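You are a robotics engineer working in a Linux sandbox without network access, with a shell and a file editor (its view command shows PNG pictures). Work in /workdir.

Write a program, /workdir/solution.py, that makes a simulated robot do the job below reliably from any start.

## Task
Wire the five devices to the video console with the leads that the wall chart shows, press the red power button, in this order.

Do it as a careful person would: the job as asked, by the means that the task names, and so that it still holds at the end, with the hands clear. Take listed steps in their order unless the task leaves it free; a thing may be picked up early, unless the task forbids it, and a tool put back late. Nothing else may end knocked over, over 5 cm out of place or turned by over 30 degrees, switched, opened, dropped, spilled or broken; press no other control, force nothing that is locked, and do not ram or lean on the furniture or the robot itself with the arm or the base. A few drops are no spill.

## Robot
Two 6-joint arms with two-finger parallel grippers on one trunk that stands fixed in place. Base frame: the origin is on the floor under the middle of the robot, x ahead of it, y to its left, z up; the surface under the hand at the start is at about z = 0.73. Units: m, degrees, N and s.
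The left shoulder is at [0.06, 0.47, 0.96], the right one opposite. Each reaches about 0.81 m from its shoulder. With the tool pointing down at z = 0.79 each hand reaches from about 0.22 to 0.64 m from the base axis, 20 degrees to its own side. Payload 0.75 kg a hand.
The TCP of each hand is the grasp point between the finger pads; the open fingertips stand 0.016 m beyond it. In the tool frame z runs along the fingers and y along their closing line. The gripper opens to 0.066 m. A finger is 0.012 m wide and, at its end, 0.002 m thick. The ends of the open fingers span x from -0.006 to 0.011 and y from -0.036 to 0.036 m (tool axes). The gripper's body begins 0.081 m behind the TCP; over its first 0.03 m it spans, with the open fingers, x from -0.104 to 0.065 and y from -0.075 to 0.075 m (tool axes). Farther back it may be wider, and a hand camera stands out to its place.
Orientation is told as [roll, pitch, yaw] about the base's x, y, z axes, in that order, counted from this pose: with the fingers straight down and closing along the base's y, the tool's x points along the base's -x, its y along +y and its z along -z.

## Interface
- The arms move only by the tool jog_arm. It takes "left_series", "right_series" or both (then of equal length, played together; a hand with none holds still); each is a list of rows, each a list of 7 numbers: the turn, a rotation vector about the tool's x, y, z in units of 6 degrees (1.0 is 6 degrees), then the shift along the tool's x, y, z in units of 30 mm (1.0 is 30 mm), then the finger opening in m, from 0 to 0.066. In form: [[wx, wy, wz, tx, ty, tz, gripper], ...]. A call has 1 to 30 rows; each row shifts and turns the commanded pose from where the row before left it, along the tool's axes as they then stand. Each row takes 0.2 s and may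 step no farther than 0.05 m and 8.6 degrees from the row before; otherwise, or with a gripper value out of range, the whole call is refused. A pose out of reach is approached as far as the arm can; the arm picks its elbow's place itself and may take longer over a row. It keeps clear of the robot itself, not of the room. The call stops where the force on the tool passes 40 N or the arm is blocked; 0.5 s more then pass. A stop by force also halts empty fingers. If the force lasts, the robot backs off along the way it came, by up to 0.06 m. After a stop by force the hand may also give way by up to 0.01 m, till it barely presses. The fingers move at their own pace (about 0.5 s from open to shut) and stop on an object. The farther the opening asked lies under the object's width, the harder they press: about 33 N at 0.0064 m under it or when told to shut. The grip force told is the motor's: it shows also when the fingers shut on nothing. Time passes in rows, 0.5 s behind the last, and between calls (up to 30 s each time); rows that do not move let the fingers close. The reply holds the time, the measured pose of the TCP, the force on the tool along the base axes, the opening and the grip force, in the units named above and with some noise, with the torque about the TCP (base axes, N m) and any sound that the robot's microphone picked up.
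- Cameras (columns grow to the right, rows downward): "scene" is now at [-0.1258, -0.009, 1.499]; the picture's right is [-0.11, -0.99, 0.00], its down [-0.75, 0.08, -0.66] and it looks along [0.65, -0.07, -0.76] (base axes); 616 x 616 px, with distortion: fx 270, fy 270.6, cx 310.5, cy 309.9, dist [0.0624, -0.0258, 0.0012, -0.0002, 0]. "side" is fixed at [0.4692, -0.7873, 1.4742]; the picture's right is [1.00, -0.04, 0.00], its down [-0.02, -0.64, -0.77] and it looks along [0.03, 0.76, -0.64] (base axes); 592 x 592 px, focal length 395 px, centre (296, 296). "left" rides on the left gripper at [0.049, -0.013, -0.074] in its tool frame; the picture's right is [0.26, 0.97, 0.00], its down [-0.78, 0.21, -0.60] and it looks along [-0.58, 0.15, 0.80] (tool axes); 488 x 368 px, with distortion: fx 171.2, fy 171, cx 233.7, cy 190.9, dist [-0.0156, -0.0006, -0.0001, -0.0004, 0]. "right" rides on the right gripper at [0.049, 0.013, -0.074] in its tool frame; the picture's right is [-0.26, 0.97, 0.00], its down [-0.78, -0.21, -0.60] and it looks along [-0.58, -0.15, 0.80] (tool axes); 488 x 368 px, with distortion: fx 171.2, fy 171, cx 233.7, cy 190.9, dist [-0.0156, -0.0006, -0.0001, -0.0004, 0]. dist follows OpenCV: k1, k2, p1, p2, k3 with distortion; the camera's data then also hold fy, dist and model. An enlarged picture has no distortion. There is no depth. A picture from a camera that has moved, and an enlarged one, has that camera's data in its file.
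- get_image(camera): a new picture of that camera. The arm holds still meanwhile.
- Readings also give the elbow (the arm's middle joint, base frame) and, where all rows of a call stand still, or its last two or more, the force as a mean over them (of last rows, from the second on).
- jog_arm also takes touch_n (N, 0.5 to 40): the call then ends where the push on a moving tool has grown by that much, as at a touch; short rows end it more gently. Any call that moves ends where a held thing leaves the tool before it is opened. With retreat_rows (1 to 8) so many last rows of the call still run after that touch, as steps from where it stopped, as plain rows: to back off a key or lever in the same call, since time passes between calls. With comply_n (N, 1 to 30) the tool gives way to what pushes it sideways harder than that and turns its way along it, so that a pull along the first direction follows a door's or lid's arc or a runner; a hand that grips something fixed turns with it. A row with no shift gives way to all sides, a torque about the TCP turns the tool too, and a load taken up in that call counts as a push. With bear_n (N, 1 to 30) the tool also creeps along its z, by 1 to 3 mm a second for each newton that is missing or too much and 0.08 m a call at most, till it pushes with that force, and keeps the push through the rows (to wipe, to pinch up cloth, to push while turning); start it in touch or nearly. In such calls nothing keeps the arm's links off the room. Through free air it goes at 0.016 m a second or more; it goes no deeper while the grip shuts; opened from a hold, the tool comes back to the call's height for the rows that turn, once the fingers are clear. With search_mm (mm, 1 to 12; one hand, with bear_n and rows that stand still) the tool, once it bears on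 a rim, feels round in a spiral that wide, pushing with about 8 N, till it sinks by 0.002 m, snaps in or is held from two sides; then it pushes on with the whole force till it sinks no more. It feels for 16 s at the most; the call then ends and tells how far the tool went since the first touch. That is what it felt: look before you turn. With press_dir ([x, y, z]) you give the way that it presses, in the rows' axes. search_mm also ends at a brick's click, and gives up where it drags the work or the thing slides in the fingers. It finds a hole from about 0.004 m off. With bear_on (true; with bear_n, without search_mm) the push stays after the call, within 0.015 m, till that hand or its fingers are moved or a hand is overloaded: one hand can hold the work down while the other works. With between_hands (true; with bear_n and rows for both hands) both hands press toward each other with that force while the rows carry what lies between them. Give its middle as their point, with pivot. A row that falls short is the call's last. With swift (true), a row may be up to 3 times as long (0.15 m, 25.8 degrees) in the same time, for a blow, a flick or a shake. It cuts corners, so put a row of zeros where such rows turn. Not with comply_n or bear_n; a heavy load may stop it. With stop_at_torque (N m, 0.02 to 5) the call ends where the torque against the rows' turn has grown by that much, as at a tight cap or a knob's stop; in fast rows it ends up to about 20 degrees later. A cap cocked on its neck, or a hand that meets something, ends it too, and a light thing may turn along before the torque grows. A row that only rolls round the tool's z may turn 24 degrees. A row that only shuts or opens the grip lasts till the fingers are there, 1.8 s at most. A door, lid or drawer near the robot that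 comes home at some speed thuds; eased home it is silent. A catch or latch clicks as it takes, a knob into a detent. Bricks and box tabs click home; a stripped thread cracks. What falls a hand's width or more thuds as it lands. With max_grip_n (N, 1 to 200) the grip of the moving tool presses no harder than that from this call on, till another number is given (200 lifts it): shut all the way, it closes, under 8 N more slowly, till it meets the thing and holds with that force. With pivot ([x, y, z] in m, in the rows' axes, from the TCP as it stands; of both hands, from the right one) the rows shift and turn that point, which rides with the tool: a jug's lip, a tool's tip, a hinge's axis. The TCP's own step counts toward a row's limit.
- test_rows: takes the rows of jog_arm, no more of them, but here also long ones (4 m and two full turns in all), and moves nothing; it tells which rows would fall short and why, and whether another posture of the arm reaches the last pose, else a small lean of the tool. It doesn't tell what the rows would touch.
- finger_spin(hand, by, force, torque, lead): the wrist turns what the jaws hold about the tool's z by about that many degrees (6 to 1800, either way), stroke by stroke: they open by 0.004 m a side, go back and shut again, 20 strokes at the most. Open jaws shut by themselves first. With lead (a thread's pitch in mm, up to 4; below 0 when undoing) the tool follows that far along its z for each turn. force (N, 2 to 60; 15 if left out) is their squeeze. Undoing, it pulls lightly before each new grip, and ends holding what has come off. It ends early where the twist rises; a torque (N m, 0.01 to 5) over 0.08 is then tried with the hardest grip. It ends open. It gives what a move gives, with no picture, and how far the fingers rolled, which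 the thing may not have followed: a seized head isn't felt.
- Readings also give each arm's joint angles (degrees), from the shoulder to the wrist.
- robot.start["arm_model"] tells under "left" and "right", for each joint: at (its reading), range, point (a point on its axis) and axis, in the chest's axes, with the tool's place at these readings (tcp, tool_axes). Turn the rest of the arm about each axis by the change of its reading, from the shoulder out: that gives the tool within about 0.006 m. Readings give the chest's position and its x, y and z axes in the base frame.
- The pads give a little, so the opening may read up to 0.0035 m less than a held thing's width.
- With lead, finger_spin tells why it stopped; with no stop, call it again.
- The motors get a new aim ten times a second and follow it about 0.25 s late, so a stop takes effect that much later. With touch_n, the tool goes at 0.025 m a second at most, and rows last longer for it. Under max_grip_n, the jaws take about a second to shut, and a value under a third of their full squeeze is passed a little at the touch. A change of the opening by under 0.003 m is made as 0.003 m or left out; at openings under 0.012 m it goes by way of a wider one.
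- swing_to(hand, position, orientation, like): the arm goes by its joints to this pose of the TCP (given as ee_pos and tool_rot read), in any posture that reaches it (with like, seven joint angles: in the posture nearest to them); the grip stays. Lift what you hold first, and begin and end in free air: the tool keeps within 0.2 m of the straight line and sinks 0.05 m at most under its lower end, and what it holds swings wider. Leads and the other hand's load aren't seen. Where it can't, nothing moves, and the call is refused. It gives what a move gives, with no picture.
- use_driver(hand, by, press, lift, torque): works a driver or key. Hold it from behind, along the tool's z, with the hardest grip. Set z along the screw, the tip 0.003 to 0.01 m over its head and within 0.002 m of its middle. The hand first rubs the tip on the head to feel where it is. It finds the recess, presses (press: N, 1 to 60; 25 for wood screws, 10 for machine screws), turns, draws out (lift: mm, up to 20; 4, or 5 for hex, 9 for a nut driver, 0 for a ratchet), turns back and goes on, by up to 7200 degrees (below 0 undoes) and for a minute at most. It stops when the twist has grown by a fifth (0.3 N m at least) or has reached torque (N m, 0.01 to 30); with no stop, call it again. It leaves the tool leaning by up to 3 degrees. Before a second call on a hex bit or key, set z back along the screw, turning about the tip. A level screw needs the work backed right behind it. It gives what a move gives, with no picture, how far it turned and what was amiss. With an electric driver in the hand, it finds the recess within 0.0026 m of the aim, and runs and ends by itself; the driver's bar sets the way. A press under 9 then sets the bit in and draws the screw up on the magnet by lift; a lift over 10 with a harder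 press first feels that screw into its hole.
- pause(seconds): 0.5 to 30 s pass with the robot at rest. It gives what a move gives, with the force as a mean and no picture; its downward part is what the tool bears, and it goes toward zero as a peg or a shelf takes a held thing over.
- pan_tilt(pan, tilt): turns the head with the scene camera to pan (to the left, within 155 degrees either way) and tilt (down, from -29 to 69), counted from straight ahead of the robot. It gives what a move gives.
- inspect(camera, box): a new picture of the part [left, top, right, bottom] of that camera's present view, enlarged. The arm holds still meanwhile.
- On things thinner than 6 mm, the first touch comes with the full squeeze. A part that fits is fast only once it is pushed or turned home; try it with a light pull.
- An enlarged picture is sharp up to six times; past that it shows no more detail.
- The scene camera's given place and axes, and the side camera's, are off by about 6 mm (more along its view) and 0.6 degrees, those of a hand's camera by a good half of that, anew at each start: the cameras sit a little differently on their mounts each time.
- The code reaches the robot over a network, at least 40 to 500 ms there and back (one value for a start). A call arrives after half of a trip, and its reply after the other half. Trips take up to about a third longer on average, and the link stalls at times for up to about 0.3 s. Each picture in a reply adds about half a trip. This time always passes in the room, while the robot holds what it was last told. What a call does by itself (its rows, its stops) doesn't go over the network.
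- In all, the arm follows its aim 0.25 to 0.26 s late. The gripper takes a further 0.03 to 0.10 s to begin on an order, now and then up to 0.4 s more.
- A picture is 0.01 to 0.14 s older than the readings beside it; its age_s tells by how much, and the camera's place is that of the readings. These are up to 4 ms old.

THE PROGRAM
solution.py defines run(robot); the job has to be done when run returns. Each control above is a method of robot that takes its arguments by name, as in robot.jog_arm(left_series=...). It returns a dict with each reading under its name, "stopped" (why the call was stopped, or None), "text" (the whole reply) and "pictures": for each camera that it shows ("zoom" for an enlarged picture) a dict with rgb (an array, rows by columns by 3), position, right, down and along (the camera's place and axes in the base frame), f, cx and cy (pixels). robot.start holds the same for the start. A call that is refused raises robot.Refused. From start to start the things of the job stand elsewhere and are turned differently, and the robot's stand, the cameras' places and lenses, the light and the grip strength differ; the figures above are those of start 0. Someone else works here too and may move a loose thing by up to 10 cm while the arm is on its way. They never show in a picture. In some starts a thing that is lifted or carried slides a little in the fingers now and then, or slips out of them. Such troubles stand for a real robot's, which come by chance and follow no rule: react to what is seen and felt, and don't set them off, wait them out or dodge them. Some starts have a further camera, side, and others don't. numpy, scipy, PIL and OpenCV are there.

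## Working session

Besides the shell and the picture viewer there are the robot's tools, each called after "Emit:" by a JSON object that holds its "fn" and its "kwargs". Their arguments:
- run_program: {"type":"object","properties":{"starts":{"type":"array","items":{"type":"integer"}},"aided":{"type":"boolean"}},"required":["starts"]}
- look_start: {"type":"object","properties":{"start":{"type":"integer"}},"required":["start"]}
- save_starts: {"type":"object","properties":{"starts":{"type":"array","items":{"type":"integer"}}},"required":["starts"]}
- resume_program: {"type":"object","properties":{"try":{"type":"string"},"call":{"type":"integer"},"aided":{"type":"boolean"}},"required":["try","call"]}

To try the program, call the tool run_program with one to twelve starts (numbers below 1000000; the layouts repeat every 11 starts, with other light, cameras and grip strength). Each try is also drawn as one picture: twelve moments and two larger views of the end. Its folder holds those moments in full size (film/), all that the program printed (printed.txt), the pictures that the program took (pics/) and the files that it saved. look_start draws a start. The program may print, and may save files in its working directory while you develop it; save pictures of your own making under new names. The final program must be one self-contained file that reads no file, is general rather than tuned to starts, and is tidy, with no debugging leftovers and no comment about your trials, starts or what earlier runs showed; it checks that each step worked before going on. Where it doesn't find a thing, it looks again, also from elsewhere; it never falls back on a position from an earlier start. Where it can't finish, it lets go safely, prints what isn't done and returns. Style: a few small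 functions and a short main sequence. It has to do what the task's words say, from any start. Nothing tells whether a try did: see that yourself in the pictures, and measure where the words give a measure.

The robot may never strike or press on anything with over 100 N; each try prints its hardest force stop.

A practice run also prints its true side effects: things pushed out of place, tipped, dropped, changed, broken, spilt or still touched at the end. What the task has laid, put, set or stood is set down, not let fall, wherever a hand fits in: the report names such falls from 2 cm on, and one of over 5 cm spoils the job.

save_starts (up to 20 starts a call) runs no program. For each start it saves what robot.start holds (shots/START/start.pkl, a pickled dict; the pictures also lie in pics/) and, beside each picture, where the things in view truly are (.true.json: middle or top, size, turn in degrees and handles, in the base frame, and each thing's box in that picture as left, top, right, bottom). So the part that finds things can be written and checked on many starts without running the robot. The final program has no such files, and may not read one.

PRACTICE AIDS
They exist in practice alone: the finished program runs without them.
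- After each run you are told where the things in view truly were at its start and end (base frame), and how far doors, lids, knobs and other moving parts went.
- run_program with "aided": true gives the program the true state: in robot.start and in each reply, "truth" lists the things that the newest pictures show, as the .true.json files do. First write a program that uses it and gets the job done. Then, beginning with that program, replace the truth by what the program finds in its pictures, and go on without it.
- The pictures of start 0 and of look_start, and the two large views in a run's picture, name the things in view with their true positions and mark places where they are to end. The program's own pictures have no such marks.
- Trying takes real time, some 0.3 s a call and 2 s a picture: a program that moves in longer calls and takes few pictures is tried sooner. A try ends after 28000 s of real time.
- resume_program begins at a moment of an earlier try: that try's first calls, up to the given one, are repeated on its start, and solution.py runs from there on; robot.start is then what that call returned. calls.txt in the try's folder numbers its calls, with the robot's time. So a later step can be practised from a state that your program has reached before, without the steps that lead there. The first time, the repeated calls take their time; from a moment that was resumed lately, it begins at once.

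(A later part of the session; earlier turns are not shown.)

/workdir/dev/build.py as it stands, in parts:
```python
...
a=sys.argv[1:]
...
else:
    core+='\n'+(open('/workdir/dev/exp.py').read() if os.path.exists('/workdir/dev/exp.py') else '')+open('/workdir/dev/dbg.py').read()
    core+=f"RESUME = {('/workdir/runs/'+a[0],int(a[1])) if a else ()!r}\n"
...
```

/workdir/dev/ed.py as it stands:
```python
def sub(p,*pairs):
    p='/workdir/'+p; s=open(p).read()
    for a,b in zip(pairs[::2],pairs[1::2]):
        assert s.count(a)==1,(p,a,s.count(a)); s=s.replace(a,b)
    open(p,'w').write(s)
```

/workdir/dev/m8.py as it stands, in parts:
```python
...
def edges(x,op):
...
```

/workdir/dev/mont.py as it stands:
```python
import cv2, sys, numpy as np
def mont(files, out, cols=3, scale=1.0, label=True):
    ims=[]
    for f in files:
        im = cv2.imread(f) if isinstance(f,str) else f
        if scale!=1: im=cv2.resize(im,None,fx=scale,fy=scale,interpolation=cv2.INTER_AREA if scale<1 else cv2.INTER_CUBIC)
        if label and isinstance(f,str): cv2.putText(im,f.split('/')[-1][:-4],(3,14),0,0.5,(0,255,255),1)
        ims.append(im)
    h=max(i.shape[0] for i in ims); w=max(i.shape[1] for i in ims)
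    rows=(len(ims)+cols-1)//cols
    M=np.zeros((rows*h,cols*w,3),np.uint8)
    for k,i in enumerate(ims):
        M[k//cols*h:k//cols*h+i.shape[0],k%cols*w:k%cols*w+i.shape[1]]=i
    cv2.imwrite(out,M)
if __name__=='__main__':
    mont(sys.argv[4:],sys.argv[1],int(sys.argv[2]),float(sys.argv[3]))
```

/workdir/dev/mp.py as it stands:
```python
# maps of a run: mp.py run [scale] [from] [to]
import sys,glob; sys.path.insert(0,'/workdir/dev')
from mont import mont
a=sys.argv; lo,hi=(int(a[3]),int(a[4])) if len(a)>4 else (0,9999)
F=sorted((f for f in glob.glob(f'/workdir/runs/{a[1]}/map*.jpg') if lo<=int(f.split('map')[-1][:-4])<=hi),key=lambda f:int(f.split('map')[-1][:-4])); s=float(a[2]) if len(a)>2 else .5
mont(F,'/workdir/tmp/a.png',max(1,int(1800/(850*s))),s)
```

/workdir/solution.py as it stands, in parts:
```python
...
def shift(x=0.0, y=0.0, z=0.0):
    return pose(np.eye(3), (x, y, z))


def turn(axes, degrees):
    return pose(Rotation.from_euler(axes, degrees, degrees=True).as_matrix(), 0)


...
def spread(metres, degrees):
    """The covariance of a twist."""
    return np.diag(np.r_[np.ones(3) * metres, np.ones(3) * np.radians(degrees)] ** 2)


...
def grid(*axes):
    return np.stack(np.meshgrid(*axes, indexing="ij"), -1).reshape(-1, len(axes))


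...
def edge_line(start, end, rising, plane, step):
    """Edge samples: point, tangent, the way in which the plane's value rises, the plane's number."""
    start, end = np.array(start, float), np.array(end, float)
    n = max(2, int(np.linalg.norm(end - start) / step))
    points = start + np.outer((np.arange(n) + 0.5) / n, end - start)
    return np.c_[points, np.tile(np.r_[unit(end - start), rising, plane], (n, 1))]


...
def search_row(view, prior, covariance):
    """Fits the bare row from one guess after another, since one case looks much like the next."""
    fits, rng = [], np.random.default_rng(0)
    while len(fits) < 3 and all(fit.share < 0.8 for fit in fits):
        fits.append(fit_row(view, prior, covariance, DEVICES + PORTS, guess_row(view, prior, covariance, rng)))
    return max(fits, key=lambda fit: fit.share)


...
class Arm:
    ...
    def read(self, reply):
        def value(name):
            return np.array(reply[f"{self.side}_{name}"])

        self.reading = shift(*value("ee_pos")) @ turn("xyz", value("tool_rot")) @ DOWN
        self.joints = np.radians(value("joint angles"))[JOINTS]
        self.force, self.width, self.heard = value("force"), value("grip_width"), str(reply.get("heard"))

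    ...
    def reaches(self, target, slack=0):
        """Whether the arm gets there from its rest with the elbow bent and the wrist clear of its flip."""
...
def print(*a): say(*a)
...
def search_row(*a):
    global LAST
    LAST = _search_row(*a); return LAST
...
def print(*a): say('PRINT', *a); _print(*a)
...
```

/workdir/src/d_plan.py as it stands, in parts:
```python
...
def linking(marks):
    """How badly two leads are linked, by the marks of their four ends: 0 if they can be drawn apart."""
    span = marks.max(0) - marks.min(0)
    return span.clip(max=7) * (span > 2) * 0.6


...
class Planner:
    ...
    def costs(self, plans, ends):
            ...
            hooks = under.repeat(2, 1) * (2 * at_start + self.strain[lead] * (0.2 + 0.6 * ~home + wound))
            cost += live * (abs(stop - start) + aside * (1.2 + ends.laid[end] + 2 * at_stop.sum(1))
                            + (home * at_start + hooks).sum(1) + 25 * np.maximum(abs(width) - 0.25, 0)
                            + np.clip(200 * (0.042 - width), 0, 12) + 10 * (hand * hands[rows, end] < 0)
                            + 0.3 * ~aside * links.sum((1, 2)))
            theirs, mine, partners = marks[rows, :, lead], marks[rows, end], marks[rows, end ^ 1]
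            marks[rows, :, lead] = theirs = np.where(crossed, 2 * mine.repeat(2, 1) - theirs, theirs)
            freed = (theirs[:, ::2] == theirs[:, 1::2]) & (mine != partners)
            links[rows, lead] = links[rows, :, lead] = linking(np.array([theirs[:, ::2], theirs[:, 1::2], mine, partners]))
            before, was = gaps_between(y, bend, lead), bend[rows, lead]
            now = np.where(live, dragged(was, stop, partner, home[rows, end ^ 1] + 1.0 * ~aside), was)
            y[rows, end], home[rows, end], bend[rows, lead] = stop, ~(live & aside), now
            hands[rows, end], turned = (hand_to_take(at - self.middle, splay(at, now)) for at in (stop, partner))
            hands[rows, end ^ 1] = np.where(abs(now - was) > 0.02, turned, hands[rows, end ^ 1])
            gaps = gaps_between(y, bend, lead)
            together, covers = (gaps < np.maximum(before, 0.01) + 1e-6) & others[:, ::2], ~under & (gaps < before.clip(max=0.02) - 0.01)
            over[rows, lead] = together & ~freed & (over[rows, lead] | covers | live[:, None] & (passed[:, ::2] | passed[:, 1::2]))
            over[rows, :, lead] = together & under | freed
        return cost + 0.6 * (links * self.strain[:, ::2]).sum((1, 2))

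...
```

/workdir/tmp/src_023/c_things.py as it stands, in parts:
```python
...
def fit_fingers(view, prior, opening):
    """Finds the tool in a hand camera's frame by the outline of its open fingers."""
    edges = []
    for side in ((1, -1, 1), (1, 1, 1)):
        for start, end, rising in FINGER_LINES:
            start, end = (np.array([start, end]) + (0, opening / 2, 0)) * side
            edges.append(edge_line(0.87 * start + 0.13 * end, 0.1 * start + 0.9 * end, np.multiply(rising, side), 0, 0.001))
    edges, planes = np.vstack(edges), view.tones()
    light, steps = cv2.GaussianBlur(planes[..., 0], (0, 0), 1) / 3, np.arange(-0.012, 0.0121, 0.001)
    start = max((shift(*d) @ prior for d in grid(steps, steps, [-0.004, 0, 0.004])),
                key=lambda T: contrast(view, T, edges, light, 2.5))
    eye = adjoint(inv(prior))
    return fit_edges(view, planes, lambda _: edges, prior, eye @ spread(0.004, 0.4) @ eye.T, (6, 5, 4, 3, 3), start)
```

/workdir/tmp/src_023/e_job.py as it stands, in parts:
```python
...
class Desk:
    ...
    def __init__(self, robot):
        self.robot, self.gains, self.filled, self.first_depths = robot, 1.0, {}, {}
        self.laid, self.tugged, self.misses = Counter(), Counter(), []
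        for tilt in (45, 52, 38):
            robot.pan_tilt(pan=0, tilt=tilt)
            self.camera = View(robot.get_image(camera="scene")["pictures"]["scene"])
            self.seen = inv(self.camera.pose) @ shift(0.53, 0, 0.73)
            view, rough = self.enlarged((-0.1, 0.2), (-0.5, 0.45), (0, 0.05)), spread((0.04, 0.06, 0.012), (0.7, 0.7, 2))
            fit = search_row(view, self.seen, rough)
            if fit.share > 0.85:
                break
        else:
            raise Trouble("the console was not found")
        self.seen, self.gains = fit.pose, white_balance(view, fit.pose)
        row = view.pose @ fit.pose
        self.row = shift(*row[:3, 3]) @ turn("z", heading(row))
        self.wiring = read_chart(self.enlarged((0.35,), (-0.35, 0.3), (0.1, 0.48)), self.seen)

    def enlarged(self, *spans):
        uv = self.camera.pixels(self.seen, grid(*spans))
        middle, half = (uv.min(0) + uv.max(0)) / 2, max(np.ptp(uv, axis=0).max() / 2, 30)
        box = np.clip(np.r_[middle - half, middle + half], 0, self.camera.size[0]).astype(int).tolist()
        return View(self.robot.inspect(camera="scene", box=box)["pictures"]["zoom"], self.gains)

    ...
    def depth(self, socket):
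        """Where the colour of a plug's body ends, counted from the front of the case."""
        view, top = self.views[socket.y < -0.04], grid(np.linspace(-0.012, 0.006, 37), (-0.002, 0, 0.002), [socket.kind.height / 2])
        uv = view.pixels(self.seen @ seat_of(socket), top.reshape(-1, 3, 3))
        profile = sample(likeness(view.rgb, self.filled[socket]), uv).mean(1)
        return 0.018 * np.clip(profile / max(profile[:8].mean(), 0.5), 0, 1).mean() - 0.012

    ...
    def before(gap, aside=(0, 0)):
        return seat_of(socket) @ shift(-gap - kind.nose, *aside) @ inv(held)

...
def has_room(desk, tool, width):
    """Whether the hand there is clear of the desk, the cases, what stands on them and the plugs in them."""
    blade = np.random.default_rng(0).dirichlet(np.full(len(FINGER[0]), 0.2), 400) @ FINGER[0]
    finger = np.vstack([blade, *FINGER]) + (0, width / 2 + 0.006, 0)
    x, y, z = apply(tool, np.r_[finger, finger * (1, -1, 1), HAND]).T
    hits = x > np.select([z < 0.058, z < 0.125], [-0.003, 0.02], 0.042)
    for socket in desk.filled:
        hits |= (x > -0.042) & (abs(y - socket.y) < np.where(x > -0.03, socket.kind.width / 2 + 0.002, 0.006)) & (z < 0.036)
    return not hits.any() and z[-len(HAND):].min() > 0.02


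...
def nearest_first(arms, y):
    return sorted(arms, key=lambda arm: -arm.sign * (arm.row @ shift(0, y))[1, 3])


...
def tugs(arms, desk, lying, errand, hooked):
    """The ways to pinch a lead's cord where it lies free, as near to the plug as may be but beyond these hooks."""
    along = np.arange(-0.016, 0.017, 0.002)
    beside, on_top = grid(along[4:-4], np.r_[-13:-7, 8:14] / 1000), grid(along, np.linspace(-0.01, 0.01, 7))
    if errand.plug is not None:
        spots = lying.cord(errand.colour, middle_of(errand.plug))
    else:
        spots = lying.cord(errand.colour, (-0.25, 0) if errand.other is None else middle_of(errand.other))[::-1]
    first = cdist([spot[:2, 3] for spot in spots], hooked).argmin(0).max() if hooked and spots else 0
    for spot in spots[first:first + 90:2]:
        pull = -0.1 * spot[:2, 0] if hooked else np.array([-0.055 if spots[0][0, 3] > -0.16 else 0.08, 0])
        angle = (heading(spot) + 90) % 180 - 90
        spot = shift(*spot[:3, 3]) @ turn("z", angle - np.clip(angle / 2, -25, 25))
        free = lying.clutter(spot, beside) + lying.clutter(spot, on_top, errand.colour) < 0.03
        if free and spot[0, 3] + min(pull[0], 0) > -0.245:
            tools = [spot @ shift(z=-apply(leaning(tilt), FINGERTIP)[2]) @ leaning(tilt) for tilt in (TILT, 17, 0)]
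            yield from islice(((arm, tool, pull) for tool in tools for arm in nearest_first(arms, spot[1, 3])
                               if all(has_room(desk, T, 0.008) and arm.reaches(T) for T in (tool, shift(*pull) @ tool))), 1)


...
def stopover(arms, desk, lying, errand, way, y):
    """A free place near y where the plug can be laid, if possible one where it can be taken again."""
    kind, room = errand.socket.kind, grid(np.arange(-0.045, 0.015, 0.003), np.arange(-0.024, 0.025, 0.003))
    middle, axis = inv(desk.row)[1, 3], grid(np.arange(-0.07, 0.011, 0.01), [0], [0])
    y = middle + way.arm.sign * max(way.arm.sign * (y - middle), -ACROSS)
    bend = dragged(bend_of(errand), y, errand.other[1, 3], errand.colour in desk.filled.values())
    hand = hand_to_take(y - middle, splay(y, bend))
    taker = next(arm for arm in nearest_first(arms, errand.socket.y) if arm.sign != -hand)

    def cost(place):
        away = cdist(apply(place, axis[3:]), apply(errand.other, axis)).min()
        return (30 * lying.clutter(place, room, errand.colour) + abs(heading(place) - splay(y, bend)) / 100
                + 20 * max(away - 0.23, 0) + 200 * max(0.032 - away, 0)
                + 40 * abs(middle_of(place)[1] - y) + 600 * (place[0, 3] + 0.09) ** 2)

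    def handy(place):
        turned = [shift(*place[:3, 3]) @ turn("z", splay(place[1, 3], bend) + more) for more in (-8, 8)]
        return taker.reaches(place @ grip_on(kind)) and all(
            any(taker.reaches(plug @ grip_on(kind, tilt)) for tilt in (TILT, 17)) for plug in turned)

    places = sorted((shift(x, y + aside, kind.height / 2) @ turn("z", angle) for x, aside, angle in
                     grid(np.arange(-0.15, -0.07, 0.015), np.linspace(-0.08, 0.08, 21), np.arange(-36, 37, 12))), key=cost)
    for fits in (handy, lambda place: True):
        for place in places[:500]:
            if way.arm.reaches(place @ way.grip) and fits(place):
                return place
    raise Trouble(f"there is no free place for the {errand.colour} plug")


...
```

```bash
cd /workdir && cp -r src tmp/src_023b && awk 'length>120 && $1 !~ /^trace\(/ {print FILENAME":"FNR": "length}' src/*.py; cat dev/ed.py; cat dev/dbg.py; python3 -m pyflakes --version; python3 -m pycodestyle --version
```

```text
src/c_things.py:191: 124
src/d_plan.py:115: 123
src/d_plan.py:122: 136
src/d_plan.py:123: 131
src/e_job.py:17: 121
src/e_job.py:49: 132
src/e_job.py:299: 124
src/e_job.py:388: 124
src/e_job.py:428: 123
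def sub(p,*pairs):
    p='/workdir/'+p; s=open(p).read()
    for a,b in zip(pairs[::2],pairs[1::2]):
        assert s.count(a)==1,(p,a,s.count(a)); s=s.replace(a,b)
    open(p,'w').write(s)


# ======================= development only =======================
import pickle as _pk, os as _os, sys as _sys, json as _js, traceback as _tb, copy as _cp
np.set_printoptions(precision=2, suppress=True, linewidth=220, floatmode='fixed', sign=' ')
K6 = np.r_[[1e3] * 3, [180 / np.pi] * 3]
def tw(T): return untwist(T) * K6
class Tape:
    def __init__(s, robot, folder=None, upto=0, logname='log.txt'):
        s.robot, s.calls, s.upto, s.old, s.log = robot, [], upto, None, open(logname, 'w')
        if folder:
            s.old = _pk.load(open(folder + '/tape.pkl', 'rb')); s.start = s.old['start']; s.upto = min(upto, len(s.old['calls']))
        else: s.start = robot.start
        s.counts = {}; s.folder = folder; s.Refused = robot.Refused if robot else KeyError
    def __getattr__(s, name):
        def call(**kw):
            n = len(s.calls)
            if n < s.upto:
                nm, okw, r, src = s.old['calls'][n]; src = src or s.folder
                assert nm == name, f'tape diverged at call {n + 1}: {nm} vs {name}'
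                s.calls.append((nm, okw, r, src))
                if isinstance(r, str): raise s.Refused(r)
                r = _cp.deepcopy(r)
                for cam, p in r['pictures'].items():
                    files = sorted((f for f in _os.listdir(src + '/pics') if f.endswith('.png')), key=lambda f: int(f.split('_')[0]))
                    total = _pk.load(open(src + '/tape.pkl', 'rb'))['calls'] if src not in s.counts else None
                    if total: s.counts[src] = [i for i, c in enumerate(total) if c[3] is None and not isinstance(c[2], str) and c[2]['pictures']]
                    p['rgb'] = cv2.imread(f'{src}/pics/' + files[s.counts[src].index(n) - len(s.counts[src])])[:, :, ::-1].copy()
                return r
            if s.robot is None: raise SystemExit('tape ended')
            try: r = getattr(s.robot, name)(**kw)
            except s.Refused as e:
                s.calls.append((name, kw, str(e), None)); raise
            t = dict(r); t['pictures'] = {c: dict({k: v for k, v in p.items() if k != 'rgb'}, file=f'{n + 2:03d}_{c}.png') for c, p in r['pictures'].items()}
            s.calls.append((name, kw, t, None))
            if r.get('stopped'): say('   STOP', r['stopped'][:150])
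            for l in r['text'].split('\n'):
                if any(w in l for w in ('sound', 'click', 'thud', 'heard', 'microphone')): say('   HEARD', l[:150])
            return r
        return call
    def save(s): _pk.dump(dict(start=s.start, calls=s.calls), open('tape.pkl', 'wb')); s.log.flush()
TAPE = None; FITS = []
def say(*a):
    TAPE.log.write(f'[{len(TAPE.calls)}] ' + ' '.join(str(round(float(x), 4)) if isinstance(x, (float, np.floating)) else str(x) for x in a) + '\n'); TAPE.log.flush()
_print = print
def print(*a): say(*a)
_locate = Arm.locate
_search_row = search_row
def search_row(*a):
    global LAST
    LAST = _search_row(*a); return LAST
def locate(self, view, sockets=None):
    before = self.tool; ok = _locate(self, view, sockets); f = FITS[-1][4] if sockets is not None else LAST
    say('  locate', self.side[0], bool(ok > .55), (self.tool[:3, 3] * 1e3).round().astype(int), 'moved', (self.tool[:3, 3] - before[:3, 3]) * 1e3, tw(self.tool @ inv(before))[3:], 'share', round(f.share, 2))
    return ok
Arm.locate = locate
_fit_edges = fit_edges
def fit_edges(view, planes, edges_at, prior, covariance, reaches, start=None):
    f = _fit_edges(view, planes, edges_at, prior, covariance, reaches, start)
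    if TAPE.robot is not None: del FITS[:]
    v = _cp.copy(view); v.hidden = view.hidden.copy()
    FITS.append((len(TAPE.calls), v, planes, edges_at(f.pose), f, _sys._getframe(1).f_code.co_name, prior))
    return f
_run = run
def run(robot):
    global TAPE
    TAPE = Tape(robot, *RESUME)
    try: _run(TAPE)
    except Exception: _print(_tb.format_exc()[-1500:]); say(_tb.format_exc())
    finally: TAPE.save()
_jog = Arm.jog
def jog(self, aims, *a, **k):
    r = _jog(self, aims, *a, **k)
    if VERBOSE: say('    jog', self.side[0], self.tool[:3, 3] * 1e3, tw(self.tool @ inv(leaning(TILT)))[3:], 'F', self.force, 'lead', (self.aim[:3, 3] - self.reading[:3, 3]) * 1e3, 'w', round(float(self.width) * 1e3, 1))
    return r
Arm.jog = jog
VERBOSE = False
def note(tag, arm, colour, plug):
    r = TAPE.calls[-1][2]; t = [x for x in r.get('truth') or [] if x.get('name') == colour + ' plug']
    if t:
        mid = apply(plug, (t[0]['size'][2] / 2 - 0.038, 0, 0)); m = [apply(inv(arm.row), x['centre']) for x in t]; k = int(np.argmin([np.linalg.norm(p - mid) for p in m]))
        say('   truth', tag, 'est', mid * 1e3, 'true', m[k] * 1e3, 'est-true', (mid - m[k]) * 1e3, 'base', np.array(t[k]['centre']) * 1e3)


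trace = say
def print(*a): say('PRINT', *a); _print(*a)
_lap = look_at_plug
def look_at_plug(arm, colour, kind, plug, *a):
    found, share = _lap(arm, colour, kind, plug, *a)
    say('  plug', tw(inv(plug) @ found), round(float(share), 2), 'w', round(float(arm.width) * 1e3, 1)); note('', arm, colour, arm.tool @ found)
    return found, share
_grip = Arm.grip
def grip(self, opening):
    f, z = self.force, self.tool[2, 3]; _grip(self, opening)
    if opening == 0: say('  shut', round(float(self.width) * 1e3, 1), 'z', round(z * 1e3, 1), f, np.degrees(self.joints).round().astype(int))
Arm.grip = grip
_survey = Desk.survey
def survey(self):
    m = _survey(self); cv2.imwrite(f'map{len(TAPE.calls):03d}.jpg' if TAPE.robot else '/workdir/tmp/map.jpg', np.clip(m.rgb[::-1, ::-1, ::-1] * 1.2, 0, 255).astype(np.uint8)); return m
Desk.survey = survey

def knots(c):
    c = c.reshape(5, 2, 5); hi, lo = c.max(1), c.min(1); k = np.maximum(np.maximum(hi, hi.T) - np.minimum(lo, lo.T) - 2, 0)
    return ' '.join(f'{COLOURS[i][0]}{COLOURS[j][0]}{k[i,j]:.0f}' for i, j in np.argwhere(np.triu(k)))
python3.13: No module named pyflakes
python3.13: No module named pycodestyle
```

```bash
cd /workdir && cat > tmp/e1.py <<'EOF'
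import sys; sys.path.insert(0,'/workdir/dev')
from ed import sub
sub('src/c_things.py',
'''            edges.append(edge_line(0.87 * start + 0.13 * end, 0.1 * start + 0.9 * end, np.multiply(rising, side), 0, 0.001))
''','''            start, end = 0.87 * start + 0.13 * end, 0.1 * start + 0.9 * end
            edges.append(edge_line(start, end, np.multiply(rising, side), 0, 0.001))
''')
sub('src/d_plan.py',
'''            links[rows, lead] = links[rows, :, lead] = linking(np.array([theirs[:, ::2], theirs[:, 1::2], mine, partners]))
''','''            fours = np.array([theirs[:, ::2], theirs[:, 1::2], mine, partners])
            links[rows, lead] = links[rows, :, lead] = linking(fours)
''',
'''            together, covers = (gaps < np.maximum(before, 0.01) + 1e-6) & others[:, ::2], ~under & (gaps < before.clip(max=0.02) - 0.01)
            over[rows, lead] = together & ~freed & (over[rows, lead] | covers | live[:, None] & (passed[:, ::2] | passed[:, 1::2]))
''','''            together = (gaps < np.maximum(before, 0.01) + 1e-6) & others[:, ::2]
            covers = ~under & (gaps < before.clip(max=0.02) - 0.01) | live[:, None] & (passed[:, ::2] | passed[:, 1::2])
            over[rows, lead] = together & ~freed & (over[rows, lead] | covers)
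''')
sub('src/e_job.py',
'''            view, rough = self.enlarged((-0.1, 0.2), (-0.5, 0.45), (0, 0.05)), spread((0.04, 0.06, 0.012), (0.7, 0.7, 2))
            fit = search_row(view, self.seen, rough)
''','''            view = self.enlarged((-0.1, 0.2), (-0.5, 0.45), (0, 0.05))
            fit = search_row(view, self.seen, spread((0.04, 0.06, 0.012), (0.7, 0.7, 2)))
''',
'''        view, top = self.views[socket.y < -0.04], grid(np.linspace(-0.012, 0.006, 37), (-0.002, 0, 0.002), [socket.kind.height / 2])
''','''        view = self.views[socket.y < -0.04]
        top = grid(np.linspace(-0.012, 0.006, 37), (-0.002, 0, 0.002), [socket.kind.height / 2])
''',
'''        hits |= (x > -0.042) & (abs(y - socket.y) < np.where(x > -0.03, socket.kind.width / 2 + 0.002, 0.006)) & (z < 0.036)
''','''        half = np.where(x > -0.03, socket.kind.width / 2 + 0.002, 0.006)
        hits |= (x > -0.042) & (abs(y - socket.y) < half) & (z < 0.036)
''',
'''            yield from islice(((arm, tool, pull) for tool in tools for arm in nearest_first(arms, spot[1, 3])
                               if all(has_room(desk, T, 0.008) and arm.reaches(T) for T in (tool, shift(*pull) @ tool))), 1)
''','''            ways = ((arm, tool, pull) for tool in tools for arm in nearest_first(arms, spot[1, 3])
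                    if all(has_room(desk, T, 0.008) and arm.reaches(T) for T in (tool, shift(*pull) @ tool)))
            yield from islice(ways, 1)
''',
'''    places = sorted((shift(x, y + aside, kind.height / 2) @ turn("z", angle) for x, aside, angle in
                     grid(np.arange(-0.15, -0.07, 0.015), np.linspace(-0.08, 0.08, 21), np.arange(-36, 37, 12))), key=cost)
''','''    spots = grid(np.arange(-0.15, -0.07, 0.015), np.linspace(-0.08, 0.08, 21), np.arange(-36, 37, 12))
    places = sorted((shift(x, y + aside, kind.height / 2) @ turn("z", angle) for x, aside, angle in spots), key=cost)
''')
EOF
python3 tmp/e1.py && awk 'length>120 && $1 !~ /^trace\(/ {print FILENAME":"FNR": "length}' src/*.py; python3 dev/build.py final && cp solution.py tmp/final_a.py && python3 - <<'EOF'
import ast,re,collections
s=open('/workdir/solution.py').read()
t=ast.parse(s)
names=collections.Counter(re.findall(r'[A-Za-z_]\w*',s))
for n in ast.walk(t):
    if isinstance(n,(ast.FunctionDef,ast.ClassDef)) and names[n.name]<2: print('unused def',n.name)
    if isinstance(n,ast.alias) and names[(n.asname or n.name)]<2: print('unused import',n.name)
    if isinstance(n,ast.Name) and isinstance(n.ctx,ast.Store) and names[n.id]<2: print('unused var',n.id)
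for f in ast.walk(t):
    if isinstance(f,ast.FunctionDef):
        st={n.id for n in ast.walk(f) if isinstance(n,ast.Name) and isinstance(n.ctx,ast.Store)}|{a.arg for a in f.args.args}
        ld={n.id for n in ast.walk(f) if isinstance(n,ast.Name) and isinstance(n.ctx,ast.Load)}
        if st-ld-{'_','self'}: print(f.name,st-ld)
print(len(s.splitlines()))
EOF
python3 dev/build.py
```

```text
1422
```

Emit:
{"fn": "run_program", "kwargs": {"starts": [36,39,29,38,33,42,43]}}

```text
start 36: the program ran to its end; ended at 1135 s after 481 calls; force stops 0; side effects: none; picture: runs/024_start36/film.png
truly, at the start (base frame, m): yellow lead middle [0.346, -0.007, 0.733]; yellow plug middle [0.476, -0.004, 0.736], turned -106.0 degrees; yellow plug middle [0.459, -0.074, 0.736], turned -106.0 degrees; red lead middle [0.345, 0.219, 0.732]; red plug middle [0.47, 0.255, 0.735], turned -90.0 degrees; red plug middle [0.47, 0.183, 0.735], turned -90.0 degrees; green lead middle [0.271, 0.055, 0.733]; green plug middle [0.393, 0.108, 0.736], turned -83.0 degrees; green plug middle [0.401, 0.036, 0.737], turned -83.0 degrees; blue lead middle [0.269, -0.266, 0.732]; blue plug middle [0.399, -0.261, 0.735], turned -104.0 degrees; blue plug middle [0.382, -0.331, 0.735], turned -104.0 degrees; white lead middle [0.307, -0.153, 0.732]; white plug middle [0.436, -0.133, 0.735], turned -97.0 degrees; white plug middle [0.427, -0.204, 0.735], turned -97.0 degrees; red power button middle [0.591, -0.063, 0.789], slid to -0.0 (shut 0.0, open 0.003)
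truly, at the end (base frame, m): yellow lead middle [0.395, 0.155, 0.744]; yellow plug middle [0.511, 0.262, 0.758], turned -90.0 degrees; yellow plug middle [0.511, 0.051, 0.758], turned -90.0 degrees; red lead middle [0.388, 0.151, 0.742]; red plug middle [0.51, 0.175, 0.758], turned -90.0 degrees; red plug middle [0.51, 0.095, 0.758], turned -90.0 degrees; green lead middle [0.387, -0.099, 0.742]; green plug middle [0.513, -0.037, 0.758], turned -90.0 degrees; green plug middle [0.513, -0.148, 0.758], turned -90.0 degrees; blue lead middle [0.399, -0.116, 0.746]; blue plug middle [0.51, 0.007, 0.757], turned -90.0 degrees; blue plug middle [0.51, -0.237, 0.758], turned -90.0 degrees; white lead middle [0.401, -0.205, 0.743]; white plug middle [0.51, -0.081, 0.758], turned -90.0 degrees; white plug middle [0.511, -0.33, 0.758], turned -90.0 degrees; red power button middle [0.591, -0.063, 0.789], slid to -0.0 (shut 0.0, open 0.003)
truly, parts that move: red power button slides from 0 (shut) to 3 (open) mm: -0 at the start, -0 to 2.7 on the way, -0 at the end
The five devices are wired and the console is on.

start 39: the program ran to its end; ended at 1103 s after 450 calls; force stops 0; side effects: none; picture: runs/024_start39/film.png
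truly, at the start (base frame, m): yellow lead middle [0.305, -0.047, 0.732]; yellow plug middle [0.431, -0.016, 0.736], turned -93.0 degrees; yellow plug middle [0.428, -0.088, 0.736], turned -93.0 degrees; red lead middle [0.301, 0.196, 0.732]; red plug middle [0.417, 0.256, 0.735], turned -79.0 degrees; red plug middle [0.431, 0.185, 0.735], turned -79.0 degrees; green lead middle [0.293, 0.071, 0.732]; green plug middle [0.411, 0.133, 0.736], turned -78.0 degrees; green plug middle [0.425, 0.062, 0.736], turned -78.0 degrees; blue lead middle [0.324, -0.273, 0.733]; blue plug middle [0.458, -0.287, 0.735], turned -108.0 degrees; blue plug middle [0.424, -0.35, 0.735], turned -111.0 degrees; white lead middle [0.291, -0.208, 0.733]; white plug middle [0.402, -0.14, 0.735], turned -73.0 degrees; white plug middle [0.422, -0.21, 0.735], turned -78.0 degrees; red power button middle [0.591, -0.063, 0.789], slid to -0.0 (shut 0.0, open 0.003)
truly, at the end (base frame, m): yellow lead middle [0.395, 0.157, 0.745]; yellow plug middle [0.511, 0.262, 0.758], turned -90.0 degrees; yellow plug middle [0.511, 0.051, 0.758], turned -90.0 degrees; red lead middle [0.387, 0.141, 0.742]; red plug middle [0.51, 0.175, 0.758], turned -91.0 degrees; red plug middle [0.51, 0.095, 0.758], turned -90.0 degrees; green lead middle [0.388, -0.095, 0.741]; green plug middle [0.513, -0.037, 0.758], turned -90.0 degrees; green plug middle [0.513, -0.148, 0.758], turned -90.0 degrees; blue lead middle [0.399, -0.114, 0.745]; blue plug middle [0.51, 0.007, 0.758], turned -90.0 degrees; blue plug middle [0.51, -0.237, 0.758], turned -90.0 degrees; white lead middle [0.401, -0.206, 0.743]; white plug middle [0.511, -0.081, 0.758], turned -90.0 degrees; white plug middle [0.511, -0.33, 0.758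], turned -90.0 degrees; red power button middle [0.591, -0.063, 0.789], slid to -0.0 (shut 0.0, open 0.003)
truly, parts that move: red power button slides from 0 (shut) to 3 (open) mm: -0 at the start, -0 to 2.1 on the way, -0 at the end
The five devices are wired and the console is on.

start 29: the program ran to its end; ended at 1091 s after 466 calls; force stops 0; side effects: none; picture: runs/024_start29/film.png
truly, at the start (base frame, m): yellow lead middle [0.336, -0.038, 0.733]; yellow plug middle [0.449, 0.023, 0.736], turned -78.0 degrees; yellow plug middle [0.464, -0.047, 0.736], turned -78.0 degrees; red lead middle [0.295, 0.329, 0.732]; red plug middle [0.425, 0.326, 0.735], turned -107.0 degrees; red plug middle [0.404, 0.257, 0.735], turned -107.0 degrees; green lead middle [0.336, 0.093, 0.732]; green plug middle [0.435, 0.181, 0.736], turned -64.0 degrees; green plug middle [0.467, 0.116, 0.736], turned -64.0 degrees; blue lead middle [0.279, -0.316, 0.732]; blue plug middle [0.366, -0.22, 0.735], turned -58.0 degrees; blue plug middle [0.404, -0.281, 0.735], turned -58.0 degrees; white lead middle [0.279, -0.151, 0.732]; white plug middle [0.376, -0.063, 0.735], turned -64.0 degrees; white plug middle [0.408, -0.128, 0.735], turned -64.0 degrees; red power button middle [0.591, -0.013, 0.789], slid to -0.0 (shut 0.0, open 0.003)
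truly, at the end (base frame, m): yellow lead middle [0.395, 0.204, 0.744]; yellow plug middle [0.51, 0.312, 0.759], turned -89.0 degrees; yellow plug middle [0.511, 0.101, 0.758], turned -90.0 degrees; red lead middle [0.387, 0.177, 0.743]; red plug middle [0.511, 0.225, 0.758], turned -90.0 degrees; red plug middle [0.51, 0.145, 0.758], turned -90.0 degrees; green lead middle [0.387, -0.044, 0.742]; green plug middle [0.513, 0.013, 0.758], turned -90.0 degrees; green plug middle [0.513, -0.098, 0.758], turned -90.0 degrees; blue lead middle [0.4, -0.071, 0.744]; blue plug middle [0.51, 0.057, 0.758], turned -90.0 degrees; blue plug middle [0.51, -0.187, 0.758], turned -90.0 degrees; white lead middle [0.401, -0.155, 0.742]; white plug middle [0.51, -0.031, 0.758], turned -90.0 degrees; white plug middle [0.511, -0.28, 0.758], turned -90.0 degrees; red power button middle [0.591, -0.013, 0.789], slid to -0.0 (shut 0.0, open 0.003)
truly, parts that move: red power button slides from 0 (shut) to 3 (open) mm: -0 at the start, -0 to 2 on the way, -0 at the end
The five devices are wired and the console is on.

start 38: the program ran to its end; ended at 1875 s after 857 calls; force stops 0; side effects: none; picture: runs/024_start38/film.png
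truly, at the start (base frame, m): yellow lead middle [0.315, 0.082, 0.732]; yellow plug middle [0.444, 0.069, 0.736], turned -113.0 degrees; yellow plug middle [0.417, 0.001, 0.736], turned -112.0 degrees; red lead middle [0.35, 0.218, 0.732]; red plug middle [0.434, 0.322, 0.735], turned -53.0 degrees; red plug middle [0.468, 0.26, 0.735], turned -56.0 degrees; green lead middle [0.321, 0.137, 0.736]; green plug middle [0.433, 0.182, 0.736], turned -85.0 degrees; green plug middle [0.459, 0.136, 0.736], turned -81.0 degrees; blue lead middle [0.269, -0.285, 0.732]; blue plug middle [0.371, -0.204, 0.735], turned -68.0 degrees; blue plug middle [0.398, -0.271, 0.735], turned -68.0 degrees; white lead middle [0.278, -0.093, 0.732]; white plug middle [0.405, -0.064, 0.735], turned -93.0 degrees; white plug middle [0.401, -0.136, 0.735], turned -93.0 degrees; red power button middle [0.591, -0.013, 0.789], slid to -0.0 (shut 0.0, open 0.003)
truly, at the end (base frame, m): yellow lead middle [0.395, 0.206, 0.745]; yellow plug middle [0.51, 0.312, 0.758], turned -89.0 degrees; yellow plug middle [0.51, 0.101, 0.759], turned -89.0 degrees; red lead middle [0.387, 0.19, 0.742]; red plug middle [0.51, 0.225, 0.758], turned -90.0 degrees; red plug middle [0.51, 0.145, 0.758], turned -90.0 degrees; green lead middle [0.387, -0.045, 0.74]; green plug middle [0.513, 0.013, 0.758], turned -90.0 degrees; green plug middle [0.513, -0.098, 0.758], turned -90.0 degrees; blue lead middle [0.402, -0.07, 0.744]; blue plug middle [0.51, 0.057, 0.758], turned -90.0 degrees; blue plug middle [0.511, -0.187, 0.758], turned -90.0 degrees; white lead middle [0.433, -0.144, 0.75]; white plug middle [0.511, -0.031, 0.758], turned -90.0 degrees; white plug middle [0.51, -0.279, 0.758], turned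 -93.0 degrees; red power button middle [0.591, -0.013, 0.789], slid to -0.0 (shut 0.0, open 0.003)
truly, parts that move: red power button slides from 0 (shut) to 3 (open) mm: -0 at the start, -0 to 1.7 on the way, -0 at the end
The five devices are wired and the console is on.

start 33: the program ran to its end; ended at 1058 s after 453 calls; force stops 0; side effects: none; picture: runs/024_start33/film.png
truly, at the start (base frame, m): yellow lead middle [0.317, -0.094, 0.732]; yellow plug middle [0.415, -0.008, 0.736], turned -64.0 degrees; yellow plug middle [0.446, -0.073, 0.736], turned -64.0 degrees; red lead middle [0.35, 0.24, 0.732]; red plug middle [0.462, 0.307, 0.735], turned -75.0 degrees; red plug middle [0.48, 0.237, 0.735], turned -75.0 degrees; green lead middle [0.345, 0.039, 0.732]; green plug middle [0.437, 0.134, 0.736], turned -59.0 degrees; green plug middle [0.473, 0.072, 0.736], turned -59.0 degrees; blue lead middle [0.295, -0.353, 0.732]; blue plug middle [0.398, -0.273, 0.735], turned -68.0 degrees; blue plug middle [0.425, -0.34, 0.735], turned -68.0 degrees; white lead middle [0.289, -0.223, 0.732]; white plug middle [0.382, -0.132, 0.735], turned -62.0 degrees; white plug middle [0.417, -0.196, 0.735], turned -62.0 degrees; red power button middle [0.591, -0.063, 0.789], slid to -0.0 (shut 0.0, open 0.003)
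truly, at the end (base frame, m): yellow lead middle [0.395, 0.158, 0.746]; yellow plug middle [0.511, 0.262, 0.758], turned -90.0 degrees; yellow plug middle [0.51, 0.051, 0.759], turned -90.0 degrees; red lead middle [0.386, 0.13, 0.742]; red plug middle [0.51, 0.175, 0.758], turned -89.0 degrees; red plug middle [0.51, 0.095, 0.758], turned -90.0 degrees; green lead middle [0.387, -0.098, 0.742]; green plug middle [0.513, -0.037, 0.758], turned -90.0 degrees; green plug middle [0.513, -0.148, 0.758], turned -90.0 degrees; blue lead middle [0.399, -0.116, 0.746]; blue plug middle [0.51, 0.007, 0.758], turned -90.0 degrees; blue plug middle [0.511, -0.237, 0.758], turned -90.0 degrees; white lead middle [0.401, -0.204, 0.743]; white plug middle [0.511, -0.081, 0.758], turned -90.0 degrees; white plug middle [0.511, -0.33, 0.758], turned -90.0 degrees; red power button middle [0.591, -0.063, 0.789], slid to -0.0 (shut 0.0, open 0.003)
truly, parts that move: red power button slides from 0 (shut) to 3 (open) mm: -0 at the start, -0 to 3 on the way, -0 at the end
The five devices are wired and the console is on.

start 42: the program ran to its end; ended at 1170 s after 515 calls; force stops 0; side effects: none; picture: runs/024_start42/film.png
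truly, at the start (base frame, m): yellow lead middle [0.335, -0.047, 0.732]; yellow plug middle [0.461, -0.015, 0.736], turned -92.0 degrees; yellow plug middle [0.458, -0.087, 0.736], turned -92.0 degrees; red lead middle [0.286, 0.259, 0.733]; red plug middle [0.416, 0.276, 0.735], turned -95.0 degrees; red plug middle [0.403, 0.204, 0.735], turned -98.0 degrees; green lead middle [0.32, 0.158, 0.732]; green plug middle [0.448, 0.121, 0.736], turned -118.0 degrees; green plug middle [0.408, 0.06, 0.736], turned -125.0 degrees; blue lead middle [0.27, -0.296, 0.734]; blue plug middle [0.399, -0.282, 0.736], turned -98.0 degrees; blue plug middle [0.388, -0.352, 0.735], turned -102.0 degrees; white lead middle [0.319, -0.239, 0.732]; white plug middle [0.407, -0.142, 0.735], turned -58.0 degrees; white plug middle [0.445, -0.203, 0.735], turned -59.0 degrees; red power button middle [0.591, -0.063, 0.789], slid to -0.0 (shut 0.0, open 0.003)
truly, at the end (base frame, m): yellow lead middle [0.395, 0.157, 0.745]; yellow plug middle [0.511, 0.262, 0.758], turned -90.0 degrees; yellow plug middle [0.511, 0.051, 0.758], turned -90.0 degrees; red lead middle [0.387, 0.139, 0.742]; red plug middle [0.51, 0.175, 0.758], turned -90.0 degrees; red plug middle [0.51, 0.095, 0.758], turned -90.0 degrees; green lead middle [0.387, -0.087, 0.742]; green plug middle [0.513, -0.037, 0.758], turned -90.0 degrees; green plug middle [0.513, -0.148, 0.758], turned -91.0 degrees; blue lead middle [0.399, -0.117, 0.746]; blue plug middle [0.51, 0.007, 0.758], turned -90.0 degrees; blue plug middle [0.51, -0.237, 0.758], turned -90.0 degrees; white lead middle [0.4, -0.206, 0.741]; white plug middle [0.51, -0.081, 0.757], turned -90.0 degrees; white plug middle [0.51, -0.329, 0.757],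 turned -92.0 degrees; red power button middle [0.591, -0.063, 0.789], slid to -0.0 (shut 0.0, open 0.003)
truly, parts that move: red power button slides from 0 (shut) to 3 (open) mm: -0 at the start, -0 to 3 on the way, -0 at the end
The five devices are wired and the console is on.

start 43: the program ran to its end; ended at 1130 s after 487 calls; force stops 0; side effects: none; picture: runs/024_start43/film.png
truly, at the start (base frame, m): yellow lead middle [0.349, -0.092, 0.732]; yellow plug middle [0.427, 0.011, 0.736], turned -55.0 degrees; yellow plug middle [0.472, -0.046, 0.736], turned -52.0 degrees; red lead middle [0.356, 0.281, 0.732]; red plug middle [0.479, 0.322, 0.735], turned -88.0 degrees; red plug middle [0.482, 0.25, 0.735], turned -88.0 degrees; green lead middle [0.304, 0.104, 0.732]; green plug middle [0.426, 0.154, 0.736], turned -83.0 degrees; green plug middle [0.435, 0.083, 0.736], turned -83.0 degrees; blue lead middle [0.292, -0.265, 0.732]; blue plug middle [0.422, -0.254, 0.735], turned -101.0 degrees; blue plug middle [0.408, -0.324, 0.735], turned -101.0 degrees; white lead middle [0.277, -0.15, 0.734]; white plug middle [0.413, -0.118, 0.736], turned -93.0 degrees; white plug middle [0.388, -0.201, 0.735], turned -93.0 degrees; red power button middle [0.591, -0.063, 0.789], slid to -0.0 (shut 0.0, open 0.003)
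truly, at the end (base frame, m): yellow lead middle [0.395, 0.156, 0.745]; yellow plug middle [0.511, 0.262, 0.758], turned -90.0 degrees; yellow plug middle [0.511, 0.051, 0.758], turned -90.0 degrees; red lead middle [0.387, 0.14, 0.742]; red plug middle [0.51, 0.175, 0.758], turned -90.0 degrees; red plug middle [0.511, 0.095, 0.758], turned -90.0 degrees; green lead middle [0.387, -0.09, 0.741]; green plug middle [0.513, -0.037, 0.758], turned -90.0 degrees; green plug middle [0.513, -0.148, 0.758], turned -90.0 degrees; blue lead middle [0.404, -0.135, 0.746]; blue plug middle [0.511, 0.007, 0.758], turned -90.0 degrees; blue plug middle [0.51, -0.237, 0.758], turned -90.0 degrees; white lead middle [0.405, -0.189, 0.744]; white plug middle [0.511, -0.081, 0.758], turned -90.0 degrees; white plug middle [0.51, -0.33, 0.758], turned -90.0 degrees; red power button middle [0.591, -0.063, 0.789], slid to -0.0 (shut 0.0, open 0.003)
truly, parts that move: red power button slides from 0 (shut) to 3 (open) mm: -0 at the start, -0 to 3 on the way, -0 at the end
The five devices are wired and the console is on.
```

```bash
cd /workdir && python3 dev/sm.py 024 38 -s | cut -c1-200 | head -120; grep -h -E "press|lamp" runs/024_start*/log.txt | cut -c1-160
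```

```text
## 024_start38
 28 wc r (-103,-123,-2) b16 t30 s99 w15.0 s79 |15N:4 SNAP|20N:10
 58 wd r (-106,-197,-9) b16 t30 s99 w15.0 s82 |15N:6 SNAP|20N:10
128 bd r (-108,-325,10) b16 t30 s100 w19.1 s96 |20N:7 SNAP|24N:10
159 gd r (-122,-112,-36) b16 t30 s87 w10.8 s77 |20N:11 SNAP|24N:16
210 gc l (-75,135,52) b16 t30 s85[-4 -1 -0 -0 -1 1] w10.3 s73 |24N:3 !stopped in row 6 (left hand): the arm was blocked; the commanded pose|24N:3 s74 |24N:9 !stopped in row 7 (left hand): the arm was 
316 rc l (-44,212,33) b16 t30 s100 w19.1 s80 |24N:8 SNAP|24N:10
349 rd l (-79,275,38) b16 t30 s99 w18.9 s80 |20N:5 SNAP|24N:10
380 yd l (-66,6,-22) b16 t30 s100 w10.6 s76 |15N:6 SNAP|20N:10
410 yc l (-98,-31,-47) b16 t30 s98 w10.8 s76 |20N:6 SNAP|24N:11
461 bc l (-112,1,86) b16 t8 relay s79[-1 2 -3 1 6 -6] w18.9 ->[-90,9,36]
481 bc l (-100,4,82) b16 t-0 relay way0.05 s73[-2 2 -0 -0 0 -8] w18.9 ->[-90,38,36]
501 bc l (-100,28,82) b16 t8 relay way0.07 s56[1 4 -0 0 -0 -5] w19.1 ->[-90,37,36]
521 bc l (-101,27,86) b16 t8 relay way0.1 s45[0 2 0 -0 0 -9] w19.1 ->[-90,37,36]
541 bc l (-91,27,80) b16 t8 relay s77[-2 3 1 -8 12 -4] w19.1 ->[-90,37,36]
561 bc l (-99,28,82) b16 t8 relay way0.06 s78[-1 3 1 -6 12 -4] w18.9 ->[-90,38,36]
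581 bc l (-95,27,80) b16 t8 relay s77[-1 3 1 -7 12 -5] w18.9 ->[-90,37,36]
601 bc l (-95,30,76) b16 t8 relay s100[-2 3 2 -16 9 -3] w18.9 ->[-105,40,36]
621 bc l (-114,32,82) b16 t17 relay s83[-1 2 1 -10 9 -3] w18.9 ->[-105,42,36]
641 bc l (-111,36,76) b16 t17 relay s98[-2 4 3 -20 5 -0] w18.9 ->[-75,22,36]
661 bc l (-83,28,65) b16 t17 relay s91[-3 2 2 -17 8 -2] w15.2 ->[-90,39,36]
681 bc l (-96,28,79) b16 t8 relay s100[-2 3 2 -17 10 -4] w18.9 ->[-90,38,36]
701 bc l (-94,31,73) b16 t8 relay s100[-2 3 3 -22 7 -2] w18.9 ->[-105,42,36]
721 bc l (-106,35,79) b16 t17 relay way0.05 s100[-1 3 3 -21 6 -2] w18.9 ->[-75,21,36]
741 bc l (-78,23,62) b16 t8 relay s91[-3 3 2 -14 9 -3] w19.1 ->[-105,42,36]
761 bc l (-105,35,78) b16 t17 relay way0.07 s100[-2 3 3 -23 6 -2] w18.9 ->[-90,125,0]
781 bc l (-116,133,58) b16 t30 s89[-1 3 -2 1 9 -2] w18.9 s77 |15N:7 SNAP|20N:11
811 !depths r-0.0 r-0.1 y-0.3 y-0.3 g1.2 g1.2 b1.2 b1.3 w-1.1 w-1.7
811 !sure? console DRIVE s92 depth-2.2 w15.0|20N:9 s98 depth-0.6
839 !depths r-0.0 r-0.2 y-0.2 y-0.4 g1.2 g1.2 b1.2 b1.2 w-1.1 w-0.2
840 button w0.0 CLICK 0N:0.4 lamp 101 !The five devices are wired and the console is on.
   errands 30 snaps 10 pressed
[457] press 0 [ 3.09  0.07  1.90] [ 1.80  1.80  1.30] click
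[465] lamp 102
[443] press 0 [ 2.12  1.20  1.09] [-0.50 -0.80  1.70] None
[444] press 4 [ 4.09  0.24  2.25] [ 1.90  2.00  2.50] click
[452] lamp 101
[472] press 0 [ 3.62 -1.17  2.26] [-3.60 -3.60  3.90] click
[480] lamp 100
[848] press 0 [ 3.11 -1.29  0.36] [-2.20 -4.00  3.90] click
[856] lamp 101
[441] press 0 [ 2.50 -0.14  1.12] [-3.70 -3.40  2.70] click
[449] lamp 99
[505] press 0 [ 2.01  1.04 -0.10] [ 0.10  0.20  0.60] None
[506] press 4 [ 4.71  0.65  2.13] [-0.70 -1.20  5.20] click
[514] lamp 102
[477] press 0 [ 1.74  1.18  1.75] [-1.70 -1.60  2.10] None
[478] press 4 [ 4.13  0.10  2.46] [ 3.20  3.60  2.10] click
[486] lamp 102
```

```bash
cd /workdir && python3 dev/mp.py 024_start38 0.42
```

```text
(no output)
```

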